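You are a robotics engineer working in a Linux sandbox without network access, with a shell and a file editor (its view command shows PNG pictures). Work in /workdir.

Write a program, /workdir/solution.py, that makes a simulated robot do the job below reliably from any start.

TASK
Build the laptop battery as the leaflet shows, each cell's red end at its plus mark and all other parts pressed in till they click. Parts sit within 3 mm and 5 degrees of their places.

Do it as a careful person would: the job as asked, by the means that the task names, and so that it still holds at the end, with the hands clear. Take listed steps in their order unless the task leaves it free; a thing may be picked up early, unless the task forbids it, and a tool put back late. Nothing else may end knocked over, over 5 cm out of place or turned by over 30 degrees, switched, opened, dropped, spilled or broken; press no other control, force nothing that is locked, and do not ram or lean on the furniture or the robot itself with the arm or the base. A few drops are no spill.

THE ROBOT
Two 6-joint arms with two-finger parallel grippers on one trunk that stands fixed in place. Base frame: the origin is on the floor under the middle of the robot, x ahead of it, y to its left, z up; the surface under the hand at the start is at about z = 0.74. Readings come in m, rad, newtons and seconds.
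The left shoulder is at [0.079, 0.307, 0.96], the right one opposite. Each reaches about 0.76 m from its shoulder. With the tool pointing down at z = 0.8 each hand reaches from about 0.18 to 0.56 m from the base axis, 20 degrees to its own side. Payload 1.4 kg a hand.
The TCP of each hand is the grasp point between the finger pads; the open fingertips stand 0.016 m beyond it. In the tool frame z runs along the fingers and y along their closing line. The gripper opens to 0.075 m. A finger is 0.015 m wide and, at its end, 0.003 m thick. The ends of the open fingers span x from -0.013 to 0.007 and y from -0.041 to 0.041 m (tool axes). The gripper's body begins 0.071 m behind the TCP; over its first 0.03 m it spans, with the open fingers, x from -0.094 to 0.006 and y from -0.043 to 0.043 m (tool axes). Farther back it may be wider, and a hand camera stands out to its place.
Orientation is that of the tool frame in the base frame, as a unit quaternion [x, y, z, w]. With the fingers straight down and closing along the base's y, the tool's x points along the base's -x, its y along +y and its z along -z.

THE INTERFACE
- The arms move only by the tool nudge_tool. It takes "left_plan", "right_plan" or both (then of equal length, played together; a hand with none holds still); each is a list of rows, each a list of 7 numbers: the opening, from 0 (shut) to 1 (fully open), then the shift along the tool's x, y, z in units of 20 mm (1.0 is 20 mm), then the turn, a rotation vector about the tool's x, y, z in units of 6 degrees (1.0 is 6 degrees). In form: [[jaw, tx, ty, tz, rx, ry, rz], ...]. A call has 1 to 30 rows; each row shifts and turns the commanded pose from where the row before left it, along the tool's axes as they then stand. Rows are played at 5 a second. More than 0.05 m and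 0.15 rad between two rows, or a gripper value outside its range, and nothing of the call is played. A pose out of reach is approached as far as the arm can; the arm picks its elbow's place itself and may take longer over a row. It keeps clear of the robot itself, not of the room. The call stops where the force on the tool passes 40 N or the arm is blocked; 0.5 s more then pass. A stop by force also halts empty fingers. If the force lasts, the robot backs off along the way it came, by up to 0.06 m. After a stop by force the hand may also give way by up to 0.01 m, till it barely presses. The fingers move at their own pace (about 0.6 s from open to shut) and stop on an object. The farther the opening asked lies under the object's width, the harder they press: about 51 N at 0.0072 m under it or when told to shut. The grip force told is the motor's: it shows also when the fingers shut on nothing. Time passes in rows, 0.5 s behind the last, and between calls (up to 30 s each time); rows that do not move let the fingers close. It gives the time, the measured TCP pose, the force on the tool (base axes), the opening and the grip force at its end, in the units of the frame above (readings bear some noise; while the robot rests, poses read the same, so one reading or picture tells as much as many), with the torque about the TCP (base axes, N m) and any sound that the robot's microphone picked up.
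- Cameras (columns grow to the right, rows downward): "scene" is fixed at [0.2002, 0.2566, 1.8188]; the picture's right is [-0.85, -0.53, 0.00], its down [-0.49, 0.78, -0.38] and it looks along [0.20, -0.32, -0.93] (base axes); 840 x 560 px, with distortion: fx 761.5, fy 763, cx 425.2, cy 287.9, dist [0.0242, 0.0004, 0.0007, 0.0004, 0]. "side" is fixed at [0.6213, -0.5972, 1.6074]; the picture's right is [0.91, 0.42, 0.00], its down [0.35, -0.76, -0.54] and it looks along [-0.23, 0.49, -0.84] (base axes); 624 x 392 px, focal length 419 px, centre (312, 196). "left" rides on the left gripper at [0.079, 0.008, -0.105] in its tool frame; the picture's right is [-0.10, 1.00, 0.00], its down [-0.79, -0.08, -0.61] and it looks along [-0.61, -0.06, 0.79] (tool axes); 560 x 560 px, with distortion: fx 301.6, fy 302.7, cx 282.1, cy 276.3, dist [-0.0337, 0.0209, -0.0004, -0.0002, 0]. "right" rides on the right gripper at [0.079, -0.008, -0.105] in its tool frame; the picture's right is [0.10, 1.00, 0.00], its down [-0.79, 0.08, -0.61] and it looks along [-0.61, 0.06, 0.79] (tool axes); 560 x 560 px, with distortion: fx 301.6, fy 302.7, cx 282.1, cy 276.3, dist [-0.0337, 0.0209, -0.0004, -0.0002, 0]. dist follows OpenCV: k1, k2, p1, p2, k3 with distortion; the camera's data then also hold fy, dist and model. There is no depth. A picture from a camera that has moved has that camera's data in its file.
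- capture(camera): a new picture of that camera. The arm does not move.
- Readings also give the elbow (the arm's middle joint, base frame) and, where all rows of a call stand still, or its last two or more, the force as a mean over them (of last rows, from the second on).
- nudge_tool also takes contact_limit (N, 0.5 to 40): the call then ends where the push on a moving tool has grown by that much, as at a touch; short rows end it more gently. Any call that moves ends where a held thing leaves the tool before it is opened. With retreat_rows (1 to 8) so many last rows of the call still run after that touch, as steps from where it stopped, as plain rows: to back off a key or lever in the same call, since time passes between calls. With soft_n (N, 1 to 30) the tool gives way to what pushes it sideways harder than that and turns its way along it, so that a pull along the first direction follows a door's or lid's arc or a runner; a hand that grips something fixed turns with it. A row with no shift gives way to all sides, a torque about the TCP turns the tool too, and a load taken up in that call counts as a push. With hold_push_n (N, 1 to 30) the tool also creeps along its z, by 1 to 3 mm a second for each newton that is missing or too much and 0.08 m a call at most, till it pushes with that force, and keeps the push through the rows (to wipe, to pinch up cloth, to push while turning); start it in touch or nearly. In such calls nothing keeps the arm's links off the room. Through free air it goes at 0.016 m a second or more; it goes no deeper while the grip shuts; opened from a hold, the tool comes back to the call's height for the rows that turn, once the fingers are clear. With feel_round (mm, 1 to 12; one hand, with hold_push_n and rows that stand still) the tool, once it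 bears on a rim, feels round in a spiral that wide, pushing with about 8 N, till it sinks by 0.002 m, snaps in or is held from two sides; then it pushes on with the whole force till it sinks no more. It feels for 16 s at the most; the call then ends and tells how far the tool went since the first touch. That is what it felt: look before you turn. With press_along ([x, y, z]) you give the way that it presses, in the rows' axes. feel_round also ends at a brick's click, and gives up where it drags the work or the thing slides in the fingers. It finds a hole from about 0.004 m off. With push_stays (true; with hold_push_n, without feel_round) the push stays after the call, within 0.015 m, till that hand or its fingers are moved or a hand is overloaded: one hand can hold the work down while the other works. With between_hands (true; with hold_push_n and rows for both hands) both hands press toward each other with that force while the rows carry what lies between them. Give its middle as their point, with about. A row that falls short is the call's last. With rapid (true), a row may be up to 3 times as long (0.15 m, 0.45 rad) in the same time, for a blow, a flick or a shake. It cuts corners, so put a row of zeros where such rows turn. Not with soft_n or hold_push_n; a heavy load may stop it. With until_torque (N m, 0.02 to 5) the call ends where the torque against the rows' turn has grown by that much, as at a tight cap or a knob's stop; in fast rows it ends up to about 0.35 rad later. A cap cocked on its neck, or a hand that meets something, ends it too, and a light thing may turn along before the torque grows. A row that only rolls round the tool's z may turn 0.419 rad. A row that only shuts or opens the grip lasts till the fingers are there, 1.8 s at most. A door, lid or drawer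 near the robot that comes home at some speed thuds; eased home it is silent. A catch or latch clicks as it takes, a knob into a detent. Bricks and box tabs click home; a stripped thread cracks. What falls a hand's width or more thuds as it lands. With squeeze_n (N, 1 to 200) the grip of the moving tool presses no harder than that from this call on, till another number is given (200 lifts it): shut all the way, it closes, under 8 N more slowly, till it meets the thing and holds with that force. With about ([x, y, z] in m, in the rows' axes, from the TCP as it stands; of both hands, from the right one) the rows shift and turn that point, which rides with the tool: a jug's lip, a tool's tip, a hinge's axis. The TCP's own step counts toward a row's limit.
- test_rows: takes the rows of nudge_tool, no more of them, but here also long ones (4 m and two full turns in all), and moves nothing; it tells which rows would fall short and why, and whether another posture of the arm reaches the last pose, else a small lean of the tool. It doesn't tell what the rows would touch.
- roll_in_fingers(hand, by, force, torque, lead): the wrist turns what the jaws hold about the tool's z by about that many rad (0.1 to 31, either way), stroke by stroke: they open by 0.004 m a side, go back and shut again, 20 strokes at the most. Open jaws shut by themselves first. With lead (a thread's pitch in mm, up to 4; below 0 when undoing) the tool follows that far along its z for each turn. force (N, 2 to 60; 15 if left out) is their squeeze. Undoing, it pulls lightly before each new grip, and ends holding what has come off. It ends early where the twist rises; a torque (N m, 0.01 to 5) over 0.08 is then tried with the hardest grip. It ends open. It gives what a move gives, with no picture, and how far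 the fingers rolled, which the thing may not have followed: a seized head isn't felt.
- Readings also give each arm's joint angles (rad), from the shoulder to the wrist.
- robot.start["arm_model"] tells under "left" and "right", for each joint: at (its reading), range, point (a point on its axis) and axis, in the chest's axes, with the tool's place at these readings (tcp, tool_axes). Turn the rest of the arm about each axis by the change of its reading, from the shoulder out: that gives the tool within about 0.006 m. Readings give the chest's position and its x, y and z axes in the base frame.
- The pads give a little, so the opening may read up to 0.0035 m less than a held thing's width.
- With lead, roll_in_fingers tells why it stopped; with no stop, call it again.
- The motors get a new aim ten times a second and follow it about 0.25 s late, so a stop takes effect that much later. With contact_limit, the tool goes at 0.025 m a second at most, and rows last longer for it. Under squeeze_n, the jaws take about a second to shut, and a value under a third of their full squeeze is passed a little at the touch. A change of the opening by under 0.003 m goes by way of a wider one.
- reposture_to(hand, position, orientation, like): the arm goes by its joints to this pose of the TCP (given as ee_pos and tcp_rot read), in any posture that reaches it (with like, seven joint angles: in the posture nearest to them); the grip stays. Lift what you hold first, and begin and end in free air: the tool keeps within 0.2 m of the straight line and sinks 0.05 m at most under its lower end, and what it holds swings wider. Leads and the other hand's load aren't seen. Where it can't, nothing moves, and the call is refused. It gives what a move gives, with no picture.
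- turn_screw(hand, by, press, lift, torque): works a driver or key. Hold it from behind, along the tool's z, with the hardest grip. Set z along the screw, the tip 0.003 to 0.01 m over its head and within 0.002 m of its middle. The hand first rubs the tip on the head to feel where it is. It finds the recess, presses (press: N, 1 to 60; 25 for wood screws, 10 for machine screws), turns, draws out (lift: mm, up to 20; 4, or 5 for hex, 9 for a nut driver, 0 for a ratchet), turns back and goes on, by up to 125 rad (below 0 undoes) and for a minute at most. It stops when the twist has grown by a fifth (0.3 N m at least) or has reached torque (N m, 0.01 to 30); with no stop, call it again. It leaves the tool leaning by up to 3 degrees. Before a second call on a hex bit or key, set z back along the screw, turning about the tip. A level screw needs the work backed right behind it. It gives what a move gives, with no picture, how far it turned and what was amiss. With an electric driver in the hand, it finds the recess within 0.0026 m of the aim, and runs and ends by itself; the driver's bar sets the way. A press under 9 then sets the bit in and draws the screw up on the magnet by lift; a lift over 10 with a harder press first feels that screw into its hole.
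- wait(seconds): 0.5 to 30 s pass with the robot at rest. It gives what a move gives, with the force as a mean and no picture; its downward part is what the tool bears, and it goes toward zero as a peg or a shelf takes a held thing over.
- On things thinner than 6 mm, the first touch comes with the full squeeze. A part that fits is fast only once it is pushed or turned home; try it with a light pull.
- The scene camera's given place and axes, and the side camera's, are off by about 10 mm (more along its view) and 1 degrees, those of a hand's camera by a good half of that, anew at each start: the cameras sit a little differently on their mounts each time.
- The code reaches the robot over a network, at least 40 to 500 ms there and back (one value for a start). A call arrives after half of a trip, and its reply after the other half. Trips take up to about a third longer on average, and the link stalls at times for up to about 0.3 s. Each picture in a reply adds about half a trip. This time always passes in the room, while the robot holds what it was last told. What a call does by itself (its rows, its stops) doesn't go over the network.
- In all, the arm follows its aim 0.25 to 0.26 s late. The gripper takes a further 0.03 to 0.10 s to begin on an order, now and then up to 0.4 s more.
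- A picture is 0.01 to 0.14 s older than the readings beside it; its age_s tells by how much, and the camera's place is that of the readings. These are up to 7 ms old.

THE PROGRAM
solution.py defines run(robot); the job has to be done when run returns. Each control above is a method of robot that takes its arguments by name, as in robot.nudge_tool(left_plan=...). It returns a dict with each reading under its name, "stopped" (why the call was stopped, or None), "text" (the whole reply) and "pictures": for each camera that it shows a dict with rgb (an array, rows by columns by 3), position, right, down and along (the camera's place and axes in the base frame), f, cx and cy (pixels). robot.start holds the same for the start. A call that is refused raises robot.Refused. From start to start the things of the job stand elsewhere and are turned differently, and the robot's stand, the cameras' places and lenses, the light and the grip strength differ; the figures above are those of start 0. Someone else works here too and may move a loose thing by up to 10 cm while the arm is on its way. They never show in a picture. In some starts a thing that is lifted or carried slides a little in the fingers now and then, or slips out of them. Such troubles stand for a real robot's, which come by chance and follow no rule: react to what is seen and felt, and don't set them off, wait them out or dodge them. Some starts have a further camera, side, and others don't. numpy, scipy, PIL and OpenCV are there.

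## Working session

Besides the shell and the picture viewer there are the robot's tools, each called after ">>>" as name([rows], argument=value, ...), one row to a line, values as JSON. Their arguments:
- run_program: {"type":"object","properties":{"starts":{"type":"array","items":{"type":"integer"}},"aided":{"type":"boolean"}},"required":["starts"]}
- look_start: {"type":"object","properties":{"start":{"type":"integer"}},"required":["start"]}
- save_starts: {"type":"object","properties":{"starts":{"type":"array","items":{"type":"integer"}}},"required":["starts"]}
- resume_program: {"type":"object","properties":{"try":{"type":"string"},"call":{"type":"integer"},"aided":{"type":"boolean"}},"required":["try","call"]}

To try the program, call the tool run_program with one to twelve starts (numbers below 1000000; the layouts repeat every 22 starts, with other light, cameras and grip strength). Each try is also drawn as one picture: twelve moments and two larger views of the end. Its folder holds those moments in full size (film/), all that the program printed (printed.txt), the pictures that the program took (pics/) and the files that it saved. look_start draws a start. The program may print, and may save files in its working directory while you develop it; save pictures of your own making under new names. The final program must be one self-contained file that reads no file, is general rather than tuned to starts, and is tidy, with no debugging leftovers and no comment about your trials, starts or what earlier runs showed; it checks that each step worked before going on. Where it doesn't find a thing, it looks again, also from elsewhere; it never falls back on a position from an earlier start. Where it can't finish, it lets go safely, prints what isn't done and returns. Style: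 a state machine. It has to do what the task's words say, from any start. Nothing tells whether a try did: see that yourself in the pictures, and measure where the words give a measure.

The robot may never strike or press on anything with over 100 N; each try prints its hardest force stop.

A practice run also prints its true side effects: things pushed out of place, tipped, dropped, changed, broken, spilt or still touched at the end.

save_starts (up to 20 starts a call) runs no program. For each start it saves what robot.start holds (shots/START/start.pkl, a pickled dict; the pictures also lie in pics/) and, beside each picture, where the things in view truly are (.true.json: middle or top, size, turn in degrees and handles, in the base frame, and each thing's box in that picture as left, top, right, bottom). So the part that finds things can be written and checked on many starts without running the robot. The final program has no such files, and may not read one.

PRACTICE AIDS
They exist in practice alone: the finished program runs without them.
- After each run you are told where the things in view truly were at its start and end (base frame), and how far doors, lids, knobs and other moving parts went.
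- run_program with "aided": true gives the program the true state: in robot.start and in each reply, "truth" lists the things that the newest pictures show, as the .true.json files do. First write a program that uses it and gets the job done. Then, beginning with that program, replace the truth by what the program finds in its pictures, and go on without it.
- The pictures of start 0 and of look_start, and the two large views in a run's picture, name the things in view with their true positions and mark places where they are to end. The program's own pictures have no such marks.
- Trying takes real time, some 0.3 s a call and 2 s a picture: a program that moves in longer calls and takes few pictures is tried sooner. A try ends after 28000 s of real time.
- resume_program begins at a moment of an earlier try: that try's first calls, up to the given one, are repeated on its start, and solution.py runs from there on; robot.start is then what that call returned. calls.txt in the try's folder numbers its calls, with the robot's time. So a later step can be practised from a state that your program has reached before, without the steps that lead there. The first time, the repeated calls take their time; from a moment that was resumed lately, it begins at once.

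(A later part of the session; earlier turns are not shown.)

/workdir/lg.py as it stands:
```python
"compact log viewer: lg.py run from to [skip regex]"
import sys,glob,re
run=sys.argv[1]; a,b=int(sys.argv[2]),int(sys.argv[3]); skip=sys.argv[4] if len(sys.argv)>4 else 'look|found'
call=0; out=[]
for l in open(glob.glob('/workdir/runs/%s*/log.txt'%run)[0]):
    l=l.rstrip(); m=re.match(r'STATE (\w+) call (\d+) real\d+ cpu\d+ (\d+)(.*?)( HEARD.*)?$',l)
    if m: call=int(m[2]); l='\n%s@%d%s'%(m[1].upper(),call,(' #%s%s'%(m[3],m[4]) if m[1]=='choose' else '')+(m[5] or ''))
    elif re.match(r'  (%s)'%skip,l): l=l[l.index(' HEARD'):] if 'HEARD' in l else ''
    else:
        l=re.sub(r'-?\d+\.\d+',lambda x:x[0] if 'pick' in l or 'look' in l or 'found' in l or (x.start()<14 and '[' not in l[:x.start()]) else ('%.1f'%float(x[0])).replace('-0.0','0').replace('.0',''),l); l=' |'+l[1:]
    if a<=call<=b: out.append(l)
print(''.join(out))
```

```bash
cd /workdir; python lg.py 056_start111 848 1300 "look|found|again" | cut -c1-200 | head -120
```

```text
TICK_OFF@848
CHOOSE@848 #14 lid
MEND@848 | tap 7 [0.5 0.1 -0.2] HEARD snap | tapped | tap 7 [-0.4 0.7 -0.5] HEARD snap | tapped
CHOOSE@865 #14 lid | pick left 60.5 direct [0.529 -0.019 0.747] yaw -85 tilt 30 toolyaw -75 open 72.9 w 55.6 along -0
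APPROACH@865 | locate 0.687 [-0.9 0.6 0.7 0.2 0 -0.1] | share 0.971
GRIP@869 | locate 0.676 [-1.3 -0.3 0.8 0.2 0 0] | share 0.967 | gripped 0.0574 [-2.1 0.8 -0.9 -0.2 -0.6 0.2]
LIFT@877 | lifted [-1.4 0.8 12.6] [2.3 -1.3 -0.8] | hold 0.176 [-0.2 -0.2 1 -1.6 -0.1 0.3] [69, 82]
SET_DOWN@880 | hold 0.176 [-0.3 0.1 1.1 -1 -0.2 0.5] [78, 86] | lowered [0.9 1.1 5.4 0.4 -0.3 0] F [-1.6 1 3.6] | opened
CHOOSE@889 #14 lid | pick right 11.7 direct [0.508 -0.014 0.747] yaw -91 tilt 13 toolyaw 89 open 67.6 w 55.6 along 0
APPROACH@889 | locate 0.616 [-1.1 -0.3 7.6 -3.2 -2.8 -7.6] | share 0.917
GRIP@893 | locate 0.582 [6.1 0.9 8 -2.7 -3.1 0] | share 0.929 | gripped 0.0559 [-3.6 3.3 -1.4 0.8 1.1 -0.5]
LIFT@903 | lifted [-2.1 0.7 9.9] [0.5 -0.2 -1.3] | hold 0.865 [-7.7 0.2 8.4 8.1 3 -0.2] [11, 377]
CARRY@906 | hold 0.86 [0 0 0 0.3 0 0] [355, 352]
INSERT@910 | hold 0.929 [0 0 -0.1 0.1 0.1 0] [354, 355] | settled [-2.8 -2.1 11.4 0.6 -0.3 0.6] F [-0.7 0 -0.5]
RELEASE@916 | opened HEARD pop
CHECK@919
CHECK_LID@919 | inspect 0.201 [-4.9 -1 6.1 7.2 -2.7 0.2] | pinched 0.0559 | inspect 0.557 [-5 0.4 3 0.5 -2.2 -0.1] | pinched 0.0559 | inspect 0.448 [-5.2 -0.1 2.8 0.5 -2.3 -0.1]
TAKE_BACK@936
CHOOSE@936 #14 lid | pick right 3.62e-07 direct [0.372 -0.049 0.766] yaw -91 tilt 0 toolyaw 89 open 67.6 w 55.6 along -0
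APPROACH@936 | locate 0.521 [-4.8 -1 0.7 0.8 -2.6 0.1] | share 0.862
GRIP@939 | locate 0.498 [-0.7 -0.2 1.2 0.4 -2.1 0] | share 0.933 | gripped 0.0555 [-1.4 1.4 -0.2 0.3 0.3 -0.4]
LIFT@946 | lifted [-0.1 0.5 12.5] [-0.2 0.2 -2.2] | follows 0 0 | hold 0.91 [-1.7 0.1 2 0 2.2 -0.4] [292, 292]
SET_DOWN@950 | hold 0.788 [0 0 -0.1 0.1 -0.1 0] [283, 283] | lowered [0.1 -0.5 1.1 0.2 -0.1 0.2] F [0.1 0.8 6.3] | opened
CHOOSE@959 #14 lid
MEND@959 | tap 7 [-3.4 1.9 -0.6] | tapped HEARD pop | tap 7 [-2.3 1.4 -0.5] HEARD snap | tapped | tap 7 [-0.8 1.8 -0.3] | tapped | tap 7 [-2.6 4.7 -1] | tapped | tap 7 [-1.8 1.9 -0.9] | tapped | tap 7
CHOOSE@1045 #14 lid | pick right 4.45 direct [0.266 -0.008 0.747] yaw -91 tilt 5 toolyaw 89 open 67.6 w 55.6 along 0
APPROACH@1045 | locate 0.488 [-0.3 1.3 1.2 0.1 -0.2 0.2] | share 0.839
GRIP@1048 | locate 0.409 [0.8 0.1 1.1 0.4 -0.1 0] | share 0.825 | gripped 0.0555 [-1 1.4 -1 1.1 0.4 -1.4]
LIFT@1055 | lifted [-1.2 1.4 13.4] [0.7 1.1 -1.9] | hold 0.883 [-0.7 0 1.7 -4.1 -0.1 -1.5] [338, 342]
CARRY@1058 | hold 0.863 [0 -0.1 0.2 -0.4 0 0] [312, 313]
INSERT@1062 | hold 0.884 [0 0 0 0.1 0 0] [313, 313] | settled [-1.8 -0.1 11 0.6 0 0.3] F [0.5 -0.6 0.6]
RELEASE@1068 | opened
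CHECK@1071
CHECK_LID@1071 | inspect 0.324 [-2.5 2.9 3.7 -6.9 -0.5 0.2] | pinched 0.0562 | inspect 0.566 [-2.6 0.2 3.5 0.3 -2.4 -0.1] | pinched 0.0559 | inspect 0.538 [-3 0.2 3.5 0.2 -2.7 0.3]
TAKE_BACK@1086
CHOOSE@1086 #14 lid | pick right 3.62e-07 direct [0.372 -0.050 0.766] yaw -91 tilt 0 toolyaw 89 open 67.6 w 55.6 along -0
APPROACH@1086 | locate 0.527 [-3.6 -0.4 0.8 0.5 -2.5 0.1] | share 0.896
GRIP@1088 | locate 0.522 [-0.2 -0.1 0.1 0.7 -2.3 0] | share 0.959 | gripped 0.0555 [-2.3 0.7 1.1 0.4 -0.1 -0.5]
LIFT@1098 | lifted [-0.9 -0.5 14.1] [-0.2 -0.1 -0.6] | follows 0 0 | hold 0.923 [-1 0.2 1.1 0.1 2.4 -0.5] [299, 301]
SET_DOWN@1102 | hold 0.798 [0 0 0 0.2 0 0] [285, 285] | lowered [0.4 -2.7 0.7 0.1 0 0.5] F [-1.9 -0.7 4.6] | opened
CHOOSE@1111 #14 lid | pick right 5.52 direct [0.264 -0.008 0.747] yaw -91 tilt 5 toolyaw 89 open 67.6 w 55.6 along 0
APPROACH@1111 | locate 0.425 [0 1.3 1.2 0.1 -0.1 0.6] | share 0.78
GRIP@1114 | locate 0.351 [0.4 0.2 0.7 0.2 0 -0.1] | share 0.83 | gripped 0.0555 [-2 0 -1 0.3 0 -1]
LIFT@1123 | lifted [-0.2 -0.7 14.2] [0.9 -0.5 -1] | hold 0.877 [-0.7 -0.1 1.4 -4.8 0.1 -0.5] [364, 367]
CARRY@1126 | hold 0.861 [0 0 0.1 -0.3 0.1 0] [337, 337]
INSERT@1130 | hold 0.822 [0 0 -0.1 0.1 -0.1 0] [313, 313] | settled [-2 -1.4 11.9 0 0.2 0.3] F [-0.3 -1.1 -0.1]
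RELEASE@1136 | opened
CHECK@1139
CHECK_LID@1139 | inspect 0.295 [-1.2 -0.2 -0.8 -4.6 1.7 -0.2] | pinched 0.0559 | inspect 0.546 [-3 -0.8 3.5 0.6 -2.5 0.1] | pinched 0.0559 | inspect 0.545 [-2.2 0 3.5 0.6 -2.4 0]
TAKE_BACK@1154
CHOOSE@1154 #14 lid | pick right 1.72e-12 direct [0.373 -0.050 0.766] yaw -91 tilt 0 toolyaw 89 open 67.6 w 55.6 along -0
APPROACH@1154 | locate 0.548 [-4.1 -1.4 0.9 0.5 -2.4 0] | share 0.945
GRIP@1156 | locate 0.497 [0 -0.1 0.4 0.9 -2.3 0.1] | share 0.931 | gripped 0.0555 [-1.9 1.1 -0.6 0.2 0 -0.7]
LIFT@1166 | lifted [-0.3 -0.2 13] [-0.1 -0.9 -1.1] | follows 0 0 | hold 0.934 [-1.1 0.2 1.6 -0.3 2.4 -0.7] [296, 298]
SET_DOWN@1170 | hold 0.815 [0 0 0 0.1 0 0] [285, 286] | lowered [-3.1 0.1 1.3 0.5 0.3 0.1] F [-0.6 -1.1 1.2] | opened
CHOOSE@1179 #14 lid | pick right 4.01 direct [0.267 -0.003 0.747] yaw -91 tilt 5 toolyaw 89 open 67.6 w 55.6 along 0
APPROACH@1179 | locate 0.455 [-0.2 1.6 1.4 0.1 -0.2 0.3] | share 0.81
GRIP@1182 | locate 0.381 [0.6 0.3 1 0.3 -0.1 0] | share 0.838 | gripped 0.0555 [-1.9 1.9 -0.5 0.5 -0.1 -0.5]
LIFT@1188 | lifted [-0.8 0.6 13.7] [1.3 -0.6 -1.6] | hold 0.897 [-0.7 -0.1 1.5 -4.6 0 -0.4] [352, 353]
CARRY@1191 | hold 0.859 [-0.1 -0.1 0.2 -0.5 0.1 0] [330, 330]
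INSERT@1195 | hold 0.879 [0 0.1 -0.1 0.1 -0.1 0] [319, 320] | settled [-1.1 -3.4 10.4 -0.2 -0.2 0.4] F [1.1 0.2 0.1]
RELEASE@1201 | opened
CHECK@1204
CHECK_LID@1204 | inspect 0.092 [2.7 -0.1 0.7 -1.7 2.4 0.8] | pinched 0.0559 | inspect 0.555 [-2 -0.5 3.8 0.3 -2.4 0.1] | pinched 0.0559 | inspect 0.496 [-1.5 -0.7 4.1 0.2 -2.4 0.1]
TAKE_BACK@1219
CHOOSE@1219 #14 lid | pick right 2.56e-07 direct [0.373 -0.050 0.766] yaw -91 tilt 0 toolyaw 89 open 67.6 w 55.6 along -0
APPROACH@1219 | locate 0.536 [-3.8 -1.8 1.3 0.2 -2.2 0] | share 0.896
GRIP@1221 | locate 0.507 [-0.1 0 0.4 0.7 -2.1 0.1] | share 0.931 | gripped 0.0555 [-3 1.1 -1.4 0.1 -0.1 -0.5]
LIFT@1231 | lifted [-0.1 1.6 13.1] [0.7 0.1 -0.2] | follows 0 0.2 | hold 0.9 [-1.4 0.2 1.3 -0.1 2.2 -0.5] [289, 291]
SET_DOWN@1235 | hold 0.802 [0 0 0 -0.1 0 0] [285, 285] | lowered [-2.1 -2.9 1 0.2 0.2 0.7] F [-1.1 -0.5 2.7] | opened
CHOOSE@1244 #14 lid | pick right 5.02 direct [0.264 -0.006 0.747] yaw -91 tilt 5 toolyaw 89 open 67.6 w 55.6 along 0
APPROACH@1244 | locate 0.438 [-0.2 1.1 1.3 0 -0.2 0.7] | share 0.81
GRIP@1247 | locate 0.293 [0.7 0.3 0.8 0.4 -0.1 -0.1] | share 0.833 | gripped 0.0555 [-2.6 0.8 0.3 1.1 0.2 -0.9]
LIFT@1256 | lifted [-0.9 0.5 15.1] [-0.6 -1.7 -0.2] | hold 0.884 [-1 0 1.6 -4.2 0.1 -0.9] [362, 365]
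CARRY@1259 | hold 0.896 [-0.1 -0.1 0.4 -0.8 0.2 0] [338, 338]
INSERT@1263 | hold 0.828 [0.1 0.1 -0.3 0.6 -0.2 0] [324, 323] | settled [-2.5 -1.5 11.9 0.1 0.1 0.4] F [-1.2 -1.1 -0.5]
RELEASE@1269 | opened HEARD pop
CHECK@1272
CHECK_LID@1272 | inspect 0.336 [-3.7 3.6 5.2 -5.9 -1.1 0.9] | pinched 0.0566 | inspect 0.533 [-4.3 -0.5 3.3 0.7 -2.4 0.2] | pinched 0.0559 | inspect 0.531 [-2.8 -0.5 3.5 0.4 -2.6 0.1]
TAKE_BACK@1287
CHOOSE@1287 #14 lid | pick right 1.72e-12 direct [0.373 -0.050 0.766] yaw -91 tilt 0 toolyaw 89 open 67.6 w 55.6 along -0
APPROACH@1287 | locate 0.545 [-4.1 -1.7 1 0.6 -2.4 0] | share 0.911
GRIP@1289 | locate 0.386 [-0.3 0 0.3 0.7 -2.3 0.2] | share 0.931 | gripped 0.0555 [-4.3 2.4 -1.9 0.3 -0.2 -0.5]
LIFT@1300 | lifted [-0.8 -0.9 15.3] [1.8 1.4 -1.7] | follows 0 0.35 | hold 0.868 [-0.5 0.2 0.8 -0.4 2.3 -0.4] [304, 304]
```

```bash
cd /workdir; cat wrap.py | head -150; cat lg.py; cat ev.py
```

```text
exec(open('/workdir/dev.py').read())
import os,traceback
STOP=eval(open('/workdir/opts.txt').read())
class Stop(Exception): pass
class P(pickle.Pickler):
    def persistent_id(s,o):
        if isinstance(o,Rec): return 'robot'
        if isinstance(o,Kind): return ('k',ALLK.index(o))
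        if isinstance(o,Seat): return ('s',LEAFLET.index(o))
class U(pickle.Unpickler):
    def persistent_load(s,i): return s.robot if i=='robot' else ALLK[i[1]] if i[0]=='k' else LEAFLET[i[1]]
def loadjob(path,robot=None):
    import gzip
    u=U(gzip.open(path,'rb')); u.robot=robot; job=u.load()
    job.bias=getattr(job,'bias',0); job.trim=getattr(job,'trim',0)
    if not hasattr(job,'ear'):
        job.ear=Ear(); job.ear.snaps=sum(x.kind is not CELL for x in job.fitted); job.pops=0; job.table.clutter=job.table.mat&False
        for a in job.arms: a.ear=job.ear; a.kin.straight=a.kin.low[2]-0.12; a.kin.low[2]+=0.07
        for p in job.loose:
            if p.kind is TAB: p.pose=p.pose@pose(rot_z(np.pi/2))
    for p in job.loose+([job.pick.part] if job.pick else []): p.doubtful=getattr(p,'doubtful',False); p.snags=getattr(p,'snags',0)
    if job.pick and not hasattr(job.pick,'blind'): job.pick.blind=False
    job.troubles=(Jolt,getattr(robot,'Refused',Jolt),ValueError)
    if job.pick: job.pick.passing=getattr(job.pick,'passing',False)
    job.suspect=getattr(job,'suspect',False); job.hunches=getattr(job,'hunches',[]); job.handled=getattr(job,'handled',False)
    if job.pick and not hasattr(job.pick,'rest'): job.pick.rest=np.eye(3)
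    if job.pick and hasattr(job.pick,'width') and not hasattr(job.pick,'axis'): job.pick.axis=int(abs(job.pick.part.kind.size-job.pick.width).argmin())
    if STOP.get('table'):
        job.table,loose=pickle.load(open(STOP['table'],'rb')); job.loose=[Part(ALLK[k],T) for k,T in loose if ALLK[k] in [x.kind for x in job.seats]]
    return job
def run(robot):
    import gzip
    robot=Rec(robot); log=open('log.txt','w'); t0=time.time(); S=type('S',(),{})(); S.view=None; S.heard=0; os.makedirs('o',exist_ok=True); os.makedirs('j',exist_ok=True)
    state='survey'
    if STOP.get('resume'):
        run_,n=STOP['resume']; f=sorted(glob.glob('/workdir/runs/%s*/j/%04d_*.pkl'%(run_,n)))[0]; job=loadjob(f,robot); state=f.split('/')[-1][5:-4]; robot.n=n
    else: job=Job(robot)
    def fmt(w):
        if isinstance(w,np.ndarray): return '['+' '.join('%.*f'%(1 if abs(w).max()>1.2 else 3,x) for x in w.ravel())+']'
        return '%.3g'%w if isinstance(w,(float,np.floating)) else str(w)
    def say(*words,view=None,shown=None,goal=None,job=None,pick=0,views=None,trouble=None,J=job):
        if isinstance(trouble,ValueError): traceback.print_exc(file=log); print('VALUEERROR')
        words=list(words); A=J.arm
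        if view is not None:
            S.view=view
            if J.table is None: return
            words.append('pic%d'%robot.n)
            if STOP.get('truth') and J.seats:
                k=J.seats[0].kind; c=A.pose[:2,3]
                words+=[(t['centre'],t['yaw'],t['tilt']) for t in robot.last.get('truth',[]) if k.name.split()[-1] in t['name'] and np.linalg.norm(np.array(t['centre'][:2])-c)<0.05]
        if shown is not None:
            im=overlay(S.view,shown+J.bodies(J.pick and J.pick.part),2); cv2.imwrite('o/%04d.jpg'%robot.n,im[100:900,160:960,::-1],[1,85])
        if goal is not None and J.hold is not None: words+=[mmdeg(inv(goal)@J.held_pose()),'F',A.force]
        if job is not None:
            if STOP.get('first') and words[1]=='choose' and len(J.seats)==len(LEAFLET): J.seats=J.seats[STOP['first']:]
            words+=['call',robot.n,'real%.0f cpu%.0f'%(time.time()-t0,time.process_time()),len(J.fitted),J.seats[0].kind.name if J.seats else '']
            if words[1] in ('search_tray','choose','carry','set_down','search','check','press','insert','grip'):
                with gzip.open('j/%04d_%s.pkl'%(robot.n,words[1]),'wb',1) as f: P(f).dump(J)
            if len(J.fitted)>=STOP.get('n',99) or time.time()-t0>STOP.get('time',1e9): raise Stop
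        if pick:
            T=pick.part.pose@pick.grip; z=T[:3,2]; words+=[pick.arm.hand,pick.cost,'DRAG' if isinstance(pick,Rake) else 'direct' if pick.direct else 'STAGED',pick.part.pose[:3,3],'yaw %.0f'%np.degrees(yaw_of(pick.part.pose)),'tilt %.0f'%np.degrees(np.arccos(min(1,-z[2]))),'toolyaw %.0f'%(np.degrees(np.arctan2(T[1,1],T[0,1]))-90),'open %.1f w %.1f'%(pick.opening*1e3,getattr(pick,'width',0)*1e3),'along %.0f'%(apply(pick.grip,[.001,0,.013])[0]*1e3)]
        if views is not None:
            vs=[]
            for v in views:
                import copy; v=copy.copy(v); v.tone=v.tone.astype(np.float16); vs.append(v)
            if STOP.get('views'): pickle.dump(dict(views=vs,jig=J.jig.pose),open('survey.pkl','wb'))
        if robot.sounds: words+=['HEARD']+robot.sounds; robot.sounds=[]
        print(*map(fmt,words),file=log,flush=True)
    prog.say=say
    job.ear.snaps-=0
    if STOP.get('deaf'):
        hear=Ear.hear; left=[1]
        def deaf(self,reply):
            if left and 'snap' in (reply.get('heard') or ''): left.pop(); return
            hear(self,reply)
        Ear.hear=deaf
    todo=list(STOP.get('drop',[])); real=Job.carry
    def carry(self):
        name=self.seats[0].kind.name[:4]
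        if len(self.fitted) in todo: name=len(self.fitted)
        if name not in todo: return real(self)
        todo.remove(name); A=self.arm
        if STOP.get('over')==2:
            rg=np.random.default_rng(robot.n); seat=self.seats[0]; c=seating_costs(A,seat,self.tray.pose,self.hold[None],self.around())[0]; W=self.tray.pose@seat.ways[c.argmin()]
            for _ in range(30):
                G=pose(rot_z(rg.normal()*0.35)@W[:3,:3],apply(self.tray.pose,(rg.uniform(-.018,.028),np.clip(seat.pose[1,3]+rg.normal()*0.04,-.1,.1),0.045)))@self.hold
                if A.room(G)>0.05: break
            self.travel(G)
        elif STOP.get('over'): self.travel(shifted(self.tray.pose@self.seats[0].pose@self.hold,UP*0.03))
        else: A.line(shifted(A.pose,-0.015*UP)@pose(rot([0.6,0,0])))
        A.set_opening(0.045); self.rise(0.03); A.set_opening(0); raise Jolt('SABOTAGE')
    Job.carry=carry
    try: job.run(getattr(job,state))
    except Stop: print('dev stop')
    except Exception: traceback.print_exc(file=log); print(traceback.format_exc()[-300:])
    print('fitted',len(job.fitted),'calls',robot.n,'real %.0f'%(time.time()-t0))
"compact log viewer: lg.py run from to [skip regex]"
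import sys,glob,re
run=sys.argv[1]; a,b=int(sys.argv[2]),int(sys.argv[3]); skip=sys.argv[4] if len(sys.argv)>4 else 'look|found'
call=0; out=[]
for l in open(glob.glob('/workdir/runs/%s*/log.txt'%run)[0]):
    l=l.rstrip(); m=re.match(r'STATE (\w+) call (\d+) real\d+ cpu\d+ (\d+)(.*?)( HEARD.*)?$',l)
    if m: call=int(m[2]); l='\n%s@%d%s'%(m[1].upper(),call,(' #%s%s'%(m[3],m[4]) if m[1]=='choose' else '')+(m[5] or ''))
    elif re.match(r'  (%s)'%skip,l): l=l[l.index(' HEARD'):] if 'HEARD' in l else ''
    else:
        l=re.sub(r'-?\d+\.\d+',lambda x:x[0] if 'pick' in l or 'look' in l or 'found' in l or (x.start()<14 and '[' not in l[:x.start()]) else ('%.1f'%float(x[0])).replace('-0.0','0').replace('.0',''),l); l=' |'+l[1:]
    if a<=call<=b: out.append(l)
print(''.join(out))
"ev.py runprefix...: irregular events per part"
import sys,glob,re
for pre in sys.argv[1:]:
  for d in sorted(glob.glob('/workdir/runs/%s*/'%pre)):
    out=[]; cur=None; n=None; call=0
    try: L=open(d+'log.txt').read().split('\n')
    except: continue
    for l in L:
        m=re.match(r'STATE (\w+) call (\d+) real\d+ cpu\d+ (\d+) ?(.*?)( HEARD.*)?$',l)
        if m:
            call=int(m[2])
            if m[3]!=n: n=m[3]; cur=[n+':'+(m[4].split() or [''])[-1][:5]+'@%d'%call]; out.append(cur); seen={}
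            s=m[1]; seen[s]=seen.get(s,0)+1
            if s in('search','set_down','mend','take_back','recover','abandon','examine'): cur.append(s[:5].upper()+'@%d'%call)
            elif s=='insert' and seen[s]>1: cur.append('ins')
            elif s=='approach' and prev=='choose' and prev2=='approach': cur.append('moved')
            prev2=globals().get('prev'); prev=s
        elif cur is not None:
            w=l.split()
            if not w: continue
            if w[0]=='pick' and 'STAGED' in l: cur.append('stg%.0f'%float(w[2]))
            elif w[0]=='pick' and len(w)>2 and float(w[2])>40: cur.append('cost%.0f'%float(w[2]))
            elif w[0]=='astray': cur.append('astray%.0f'%float(w[1]))
            elif w[0]=='rub': cur.append('r')
            elif w[0]=='again': cur.append('a')
            elif w[0]=='tapped' and cur[0].split(':')[1].startswith('cell'): cur.append('t')
            elif w[0]=='pinched': cur.append('p')
            elif w[0]=='gripped' and float(w[1])<0.002: cur.append('EMPTY')
            elif w[0]=='JOLT': cur.append(l.strip()[5:60])
            elif w[0]=='hold':
                x=float(l.split('[')[1].split()[0])
                if abs(x)>1.6 or float(w[1])<0.3: cur.append('h%.1f/%.1f'%(x,float(w[1])))
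            elif w[0]=='Traceback': cur.append('TRACEBACK')
        if cur is not None and 'pop' in l: cur.append('POP')
    print(d.split('/')[-2],'|',' | '.join(re.sub(r'(r )+r',lambda m:'r%d'%m[0].count('r'),' '.join(c)) for c in out if len(c)>1 and c[1:]!=['p'])[:1500])
```

```bash
cd /workdir; cat src/h_arm.py; cat src/e_parts.py
```

```text
class Friction:
    """How far the joints rest from their aims: a Kalman filter.

    For each joint an offset and a friction, both with a part that goes with the load; and a shift of the
    whole aim that wanders with the way commanded."""

    GUESS = np.array([[0, -1, -1.5, -0.5, 0, 0], [0, -0.1, 0, 0, 0, 0], [3.8, 6, 5.8, 6.3, 4.8, 5], [0, 1.05, 0.5, 0, 0, 0]]) * 1e-3
    PRIOR = np.array([[1, 2, 2, 1.5, 1, 1], [0, 0.3, 0.3, 1, 1, 0], [1, 2, 2, 1.5, 1, 1], [0, 0.3, 0.3, 1, 1, 0]]) * 1e-3
    SCATTER = np.array([1.0, 2.8, 2.0, 1.4, 2.0, 2.2]) * 1e-3
    WANDER, RANGE = 1.3 * MM, 25 * MM

    def __init__(self, calibration):
        self.kin, self.load = calibration.kin, calibration.load
        self.x = np.r_[self.GUESS.ravel(), np.zeros(3)]
        self.P = np.diag(np.r_[self.PRIOR.ravel(), [self.WANDER] * 3] ** 2)

    def slope(self, q, way):
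        load = self.load(q)
        return np.hstack([np.diag(f) for f in (np.ones(6), load, way, way * abs(load))]
                         + [-np.linalg.inv(self.kin.jacobian(q))[:, :3]])

    def lead(self, q, way):
        return self.slope(q, way) @ self.x

    def travel(self, distance):
        keep = np.r_[np.ones(24), [math.exp(-distance / self.RANGE)] * 3]
        self.x *= keep
        self.P = self.P * np.outer(keep, keep) + np.diag(1 - keep ** 2) * self.WANDER ** 2

    def learn(self, q, aim, way):
        """Take in where the joints came to rest; way is 0 for those that were not drawn along."""
        k = way != 0
        H = self.slope(q, way)[k]
        S = H @ self.P @ H.T + np.diag(self.SCATTER[k] ** 2)
        miss = (aim - q)[k] - H @ self.x
        if k.any() and miss @ np.linalg.solve(S, miss) < 30:
            gain = self.P @ H.T @ np.linalg.inv(S)
            self.x += gain @ miss
            self.P -= gain @ S @ gain.T


# ---------------------------------------------------------------- the arms

BEAM_FRONT, BEAM_TOP, BEAM_MARGIN = 0.147, 0.854, 0.019
HULL = MM * np.array([(x, side * y, z) for side in (-1, 1)
                      for x, y, z in ((-91, 59, -66), (3, 50, -66), (-90, 64, -94), (4, 80, -104), (89, 18, -129))])
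SIGHT = MM * np.linspace((69, 0, -105), (15, 0, 20), 8)


def beam_gap(P):
    """How much nearer sets of points (the last axis but one) may come to the beam that carries the arms."""
    return np.hypot(np.maximum(P[..., 0] - BEAM_FRONT, 0), np.maximum(P[..., 2] - BEAM_TOP, 0)).min(-1) - BEAM_MARGIN


class Jolt(Exception):
    """A move was stopped by the robot, or could not be made."""


class Ear:
    """Counts the parts that were heard to snap in and to pop loose."""

    def __init__(self):
        self.snaps = self.pops = 0

    def hear(self, reply):
        heard = reply.get("heard") or ""
        self.snaps, self.pops = self.snaps + heard.count("snap"), self.pops + heard.count("pop")

    @property
    def fast(self):
        return self.snaps - self.pops


class Arm:
    """One arm. Its poses are true poses of the tool; calibration and friction turn them into rows."""

    STIFFNESS = np.array([80.0, 80.0, 80.0, 12.0, 12.0, 12.0])

    def __init__(self, robot, hand, estimate, ear):
        start = robot.start
        self.robot, self.hand, self.ear = robot, hand, ear
        self.kin = Kinematics(start["arm_model"][hand], pose(np.array(start["chest axes"]).T, start["chest position"]))
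        self.calibration = Calibration(self.kin, estimate)
        self.friction = Friction(self.calibration)
        self.told_mount = inv(self.kin.tool) @ View(start["pictures"][hand]).told
        self.mount, self.balance = self.told_mount, np.ones(3)
        self.q, self.side, self.way = self.kin.at.copy(), np.zeros(6), np.zeros(6)
        self.command = self.kin.tool.copy()
        self.jaw, self.opening = 1.0, start[hand + "_opening"]
        self.force = np.zeros(3)

    @property
    def pose(self):
        return self.calibration.true_pose(self.q, self.side)

    def room(self, T):
        """How far the joints are from their limits (rad), or the gripper from the beam (dm), at each of a stack of poses."""
        T = self.calibration.as_read(T)
        q = self.kin.solve(T)
        return np.min([self.kin.room(q - self.calibration.x[2]), q[..., 2] - self.kin.low[2] + 0.05,
                       10 * beam_gap(placed(T, HULL)) - 0.03], 0)

    def bend(self, T):
        """How far the elbow is from straight at each of a stack of poses."""
        return self.kin.solve(self.calibration.as_read(T))[..., 2] - self.kin.straight

    def within_reach(self, T, bend=0.4, room=0.05):
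        """T, drawn toward the arm's base as far as it must be to leave the elbow so much bent and the joints that much room."""
        inward, distances = unit((self.kin.base - T[:3, 3]) * [1, 1, 0]), np.arange(0, 0.12, 0.005)
        poses = shifted(T, distances[:, None] * inward)
        return poses[(np.minimum(np.minimum(self.room(poses) - room, self.bend(poses) - bend), 0) - 0.3 * distances).argmax()]

    def _take(self, q):
        self.side = np.clip(self.side + (q - self.q) / 0.003, -1, 1)
        self.q = q

    def _read(self, reply):
        """Take in a reply; place, orientation and joint angles together give finer angles than each alone."""
        q = np.array(reply[self.hand + "_joint angles"])[Kinematics.JOINTS]
        T = self.kin.forward(q)
        turn = Rotation.from_quat(reply[self.hand + "_tcp_rot"]).as_matrix() @ T[:3, :3].T
        weights = 1 / np.array([0.04 * MM] * 3 + [0.0007] * 3)
        J = self.kin.jacobian(q) * weights[:, None]
        miss = np.r_[reply[self.hand + "_ee_pos"] - T[:3, 3], rotvec(turn)] * weights
        self._take(q + np.linalg.solve(J.T @ J + np.eye(6) / 0.0004 ** 2, J.T @ miss))
        self.opening, self.force = reply[self.hand + "_opening"], np.array(reply[self.hand + "_force"])
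        self.ear.hear(reply)

    def look(self):
        reply = self.robot.capture(camera=self.hand)
        self.ear.hear(reply)
        view = View(reply["pictures"][self.hand], self.balance)
        self._take(self.kin.inverse(view.told @ inv(self.told_mount)))
        view.T, view.hidden = self.pose @ self.mount, gripper_mask(view, self.mount, self.opening)
        return view

    def _rows_to(self, aim):
        """Rows from the present command to these joint angles; the straighter the elbow, the shorter they are."""
        start, goal, rows = self.command, self.kin.forward(aim), []
        distance, angle = gap(start, goal)
        elbows = self.kin.solve(start)[2], aim[2]
        bend = max(min(elbows) - self.kin.straight, 0.15)
        count = math.ceil(max(distance / min(0.045, 0.06 * bend), angle / 0.14, abs(elbows[1] - elbows[0]) / (0.16 * bend), 0.5))
        for k in range(count):
            T = blend(start, goal, (k + 1) / count)
            T[:3, 3] = np.round(T[:3, 3], 4)
            step = untwist(inv(self.command) @ T)
            rows.append([self.jaw] + (step[:3] / 0.02).tolist() + (step[3:] / (6 * DEGREE)).tolist())
            self.command = T
        self.friction.travel(distance)
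        return rows

    def _send(self, rows, **options):
        """Play rows; false if they were cut short by the arm's reach, or because a thing that was let go stayed behind."""
        for first in range(0, len(rows), 30):
            reply = self.robot.nudge_tool(**{self.hand + "_plan": rows[first:first + 30]}, **options)
            self._read(reply)
            if reply["stopped"] or "out of reach" in reply["text"]:
                self.let_be()
                if not reply["stopped"] or self.jaw > 0 and "left the tool" in reply["stopped"]:
                    return False
                raise Jolt(reply["stopped"])
        return True

    def let_be(self):
        """Set the command to where the tool is."""
        T = self.kin.forward(self.q)
        T[:3, 3] = np.round(T[:3, 3], 4)
        self._read(self.robot.reposture_to(hand=self.hand, position=T[:3, 3].tolist(),
                                           orientation=Rotation.from_matrix(T[:3, :3]).as_quat().tolist()))
        self.command, self.way = T, np.zeros(6)

    def play(self, goals, pushes=None):
        """Pass through these joint readings, leading each joint by its friction; pushes are forces to exert there.

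        False if the arm ends far from the last of them."""
        start, at, rows = self.q, self.q, []
        drawn, turned = np.zeros(6), self.q
        for k, q in enumerate(goals):
            moves = abs(q - at) > 0.0007
            turned = np.where(moves & (np.sign(q - at) != drawn), at, turned)
            drawn, at = np.where(moves, np.sign(q - at), drawn), np.where(moves, q, at)
            self.way = np.where(drawn != 0, drawn, 0.6 * self.way)
            aim = q + self.friction.lead(q, self.way)
            if pushes is not None:
                aim += self.kin.jacobian(q)[:3].T @ pushes[k] / self.STIFFNESS
            rows += self._rows_to(np.clip(aim, self.kin.low + 0.01, self.kin.high - 0.01))
        if not self._send(rows + [[self.jaw] + [0.0] * 6] * (1 + (abs(goals[-1] - start).max() > 0.15))):
            return False
        distance, angle = gap(self.kin.forward(self.q), self.kin.forward(goals[-1]))
        if distance > 0.02 or angle > 0.08:
            say("  astray", distance * 1e3, angle * 57.3, self.q[2])
            self.let_be()
            return False
        if pushes is None:
            self.friction.learn(self.q, self.kin.inverse(self.command), drawn * ((self.q - turned) * drawn > 0.002))
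        return True

    def joints(self, poses):
        """The joint readings along a way of true poses."""
        if self.room(np.array(poses)).min() < -0.04:
            raise Jolt("out of reach")
        q, side, out = self.q, self.side, []
        for T in poses:
            side = np.clip(side + (self.calibration.readings(T, side) - q) / 0.003, -1, 1)
            q = self.calibration.readings(T, side)
            out.append(q)
        return out

    def line(self, T, step=0.008, push=None):
        """A straight move that eases out; with push, it ends exerting that force and may meet things."""
        for _ in range(2):
            start = self.pose
            distance, angle = gap(start, T)
            count = math.ceil(max(distance / step, angle / 0.08)) + 1
            shares = [min(1.0, (k + 1) / max(count - 0.6, 1)) for k in range(count)]
            pushes = None if push is None else [np.zeros(3)] * (count - 1) + [np.asarray(push, float)]
            if self.play(self.joints([blend(start, T, s) for s in shares]), pushes) or push is not None:
                return
        raise Jolt("the arm does not get to its goal")

    def swing(self, T, step=0.035):
        """A move by the joints that eases in and out."""
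        goal = self.joints([T])[0]
        distance, angle = gap(self.pose, T)
        count = math.ceil(max(distance / step, angle / 0.12, abs(goal - self.q).max() / 0.12)) + 2
        speeds = np.minimum(np.minimum(np.arange(1, count + 1) / 2, np.arange(count, 0, -1) ** 2 / 6), 1)
        if not self.play([self.q + s * (goal - self.q) for s in np.cumsum(speeds) / speeds.sum()]):
            self.line(T, 0.015)

    def settle(self, T, allowed, point=(0.0, 0.0, TIP), tries=4):
        """Bring a point of the tool to its place at T, within the allowed shifts and turns (base axes).

        The wrist alone is finer than the whole arm, so it is used where it will do."""
        for attempt in range(tries + 1):
            now = self.pose
            miss = np.r_[apply(T, point) - apply(now, point), rotvec(T[:3, :3] @ now[:3, :3].T)] / allowed
            if abs(miss).max() < 1 or attempt == tries:
                return abs(miss).max() < 1
            J = carry(pose(None, now[:3, 3] - apply(now, point))) @ self.kin.jacobian(self.q) / allowed[:, None]
            step = np.r_[np.zeros(3), np.linalg.lstsq(J[:, 3:], miss, rcond=None)[0]]
            if abs(miss - J @ step).max() > 0.9:
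                step = np.linalg.solve(J, miss)
            self.play([self.q + step])

    def relax(self):
        """Take the strain off the joints, so that the tool stays put when it is freed."""
        self.way = np.zeros(6)
        self.play([self.q], [np.zeros(3)])

    def set_opening(self, opening, squeeze=200):
        self.jaw = float(np.clip(opening / FULL_OPENING, 0, 1))
        for _ in range(2):
            if self._send([[self.jaw] + [0.0] * 6] * 2, squeeze_n=squeeze):
                return


# ---------------------------------------------------------------- the kit

def tray_solids():
    """The tray. Origin: between the cell rows on its floor; x toward the channel, plus marks toward -y."""
    solids = [("tray", -22.75, 32.8, -135, 135, -3.65, -0.05),
              ("rim", -22.75, -20.5, -112.1, 112.1, 0, 8.15), ("rim", 30.5, 32.8, -112.1, 112.1, 0, 8.15),
              ("rim", 20.5, 22.6, -109.85, 109.85, 0, 8.15)]
    for y in (-71, 0, 71):
        solids += [("rim", -1.36, 1.36, y - 32.3, y + 32.3, 0, 8.05)]
        for x in (-11, 11):
            solids += [("plus", x - 6.25, x + 6.25, y - 22.4, y - 18.8, -0.05, 0),
                       ("plus", x - 1.8, x + 1.8, y - 26.85, y - 14.35, -0.05, 0),
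                       ("minus", x - 1.8, x + 1.8, y + 15.55, y + 25.65, -0.05, 0)]
    return solids + [("rim", -20.5, 30.5, s * 109.85, s * 112.1, 0, 8.15) for s in (-1, 1)]


def jig_solids():
    """The jig, in the frame of a tray that lies midway between its stops."""
    solids = [("jig", -33.55, 43.55, -145.9, 145.9, -4.0, -3.65),
              ("jig", -29.3, -25.2, -60.8, 60.8, -3.65, 0.6), ("jig", 35.2, 39.3, -60.8, 60.8, -3.65, 0.6)]
    return solids + [("jig", -7.5, 17.5, s * 137.25, s * 141.7, -3.65, 0.6) for s in (-1, 1)]


def block_shape(size, colour, marks=None):
    """A block about its middle, less its rounded edges; marks: colour, count, pitch, length, width on top, height."""
    x, y, z = (np.array(size) - 0.7) / 2
    solids = [(colour, -x, x, -y, y, -z, z)]
    if marks:
        ink, count, pitch, length, width, height = marks
        for at in (np.arange(count) - (count - 1) / 2) * pitch:
            solids += [(ink, at - length / 2, at + length / 2, -y - 0.2, y + 0.2, -height / 2, height / 2)]
            if width:
                solids += [(ink, at - length / 2, at + length / 2, -width / 2, width / 2, z + 0.1, z + 0.2)]
    return Shape(solids, spacing=1.0)


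def cell_shape():
    """A cell about its middle, its red end toward +x."""
    return Shape([("green", -32.2, 23.6, -9, 9, -9, 9), ("red", 23.6, 32.2, -9.1, 9.1, -9.1, 9.1)], round_=True)


def lid_shape():
    """The lid about the middle of its height; its windows lie on the side of +y."""
    top, skirt = 7.25, -4.4
    solids = [("lid", -112.2, 112.2, -27.8, 27.8, skirt, top), ("label", -54.8, 54.8, -20.8, 9.3, top, top + 0.05),
              ("hole", -12.5, 24.7, 17.7, 24.2, top, top + 0.05), ("hole", 40.0, 63.4, 18.7, 23.2, top, top + 0.05)]
    for s in (-1, 1):
        solids += [("lid", s * 112.2, s * 114.3, -9.8, 9.8, -top, -0.3)]
        solids += [("lid", s * 69.4, s * 89.3, u * 27.8, u * 29.8, -top, -0.3) for u in (-1, 1)]
    return Shape(solids, spacing=2.0)


class Kind:
    """A sort of part. Its frame: origin in the middle, x along its length, z up when it is fitted.

    In mm: lift is how far over its underside the fingertips grip it, rim how far over its seat it may catch,
    drop how far over its seat it is let go, and slack how far the fingers then open. Pale parts resemble the racks."""

    def __init__(self, name, size, shape, lift=9.5, rim=8.15, drop=1.5, slack=6.0, pale=False):
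        self.name, self.size, self.directed = name, np.array(size) * MM, isinstance(shape, Shape)
        self.shape = shape if self.directed else block_shape(size, *shape)
        self.lift, self.rim, self.drop, self.slack, self.pale = lift * MM, rim * MM, drop * MM, slack * MM, pale
        self.long = self.size[:2].argmax()
        self.rests = [rot(np.eye(3)[self.long] * turn * DEGREE) for turn in ((0,) if self.directed else (0, 90, -90))]
        self.flip = pose(rot(np.eye(3)[self.long] * math.pi))
        self.square = not self.directed and abs(self.size[2] - self.size[1 - self.long]) < 2.5 * MM


class Seat:
    """A part's place in the tray (mm, degrees), the ways in which it may go in, and what each costs."""

    def __init__(self, kind, x, y, yaw, floor=0.0):
        self.kind, self.pose = kind, pose(rot_z(yaw * DEGREE), np.array([x, y, floor]) * MM + UP * kind.size[2] / 2)
        flip, roll = choices((0, 180)[:2 - kind.directed], (0, -7, 7, -14, 14) if kind is CELL else (0, -3, 3))
        self.ways = self.pose @ pose(Rotation.from_euler("ZX", np.c_[flip, roll], degrees=True).as_matrix())
        self.costs = abs(roll) * (0.6 if kind is CELL else 5.0)
        self.ways[:, :2, 3] += MM * np.array({LID: (1.2, 0.1), CELL: (0, 1.8)}.get(kind, 0))

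    def distance(self, other):
        """The gap between two seats' parts."""
        reach = sum(abs(seat.pose[:2, :3]) @ seat.kind.size / 2 for seat in (self, other))
        return (abs(self.pose - other.pose)[:2, 3] - reach).max()


TRAY, JIG = Shape(tray_solids(), spacing=2.0), Shape(jig_solids(), spacing=2.0)
TRAY_IN_JIG = Shape(tray_solids() + jig_solids(), spacing=2.0)
PLATE = Kind("contact plate", (40, 5, 18), ("orange", ("steel", 1, 0, 33.5, 0, 9)))
BOARD = Kind("protection board", (80, 7, 16), ("board", ("chip", 4, 17.25, 10.8, 4.8, 5.6)))
CONNECTOR = Kind("connector block", (38, 7, 18), ("white", ("gold", 8, 4.4, 1.3, 4.5, 6)), pale=True)
GAUGE = Kind("charge gauge", (26, 7, 17), ("blue", ("lamp", 5, 4.6, 2.2, 4.9, 6)))
SENSOR = Kind("heat sensor", (16, 7, 17), ("yellow", ("chip", 1, 0, 4.8, 4.8, 5.6)))
CELL = Kind("cell", (65, 18, 18), cell_shape(), lift=3, rim=18, drop=21.5)
LID = Kind("lid", (224.4, 55.6, 14.5), lid_shape(), lift=3, rim=9, drop=11, slack=12)
TAB = Kind("locking tab", (14, 30, 16), ("red",), rim=4.5, drop=0)
PAD = Kind("grey pad", (20, 11.2, 8), ("grey",), lift=4, rim=3.5, drop=0, pale=True)

LEAFLET = ([Seat(PLATE, 0, y, 0) for y in (-106.5, -35.5, 35.5, 106.5)]
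           + [Seat(kind, 26.5, y, 90) for kind, y in ((BOARD, 63.7), (CONNECTOR, -5.95), (GAUGE, -51.6), (SENSOR, -89.4))]
           + [Seat(CELL, x, y, -90) for y in (-71, 0, 71) for x in (11, -11)]
           + [Seat(LID, 5, 0, -90, floor=6.7)]
           + [Seat(TAB, 5, y, 90) for y in (-125, 125)]
           + [Seat(PAD, -0.75, y, 90, floor=22.3) for y in (-91.2, 91.2)])
```

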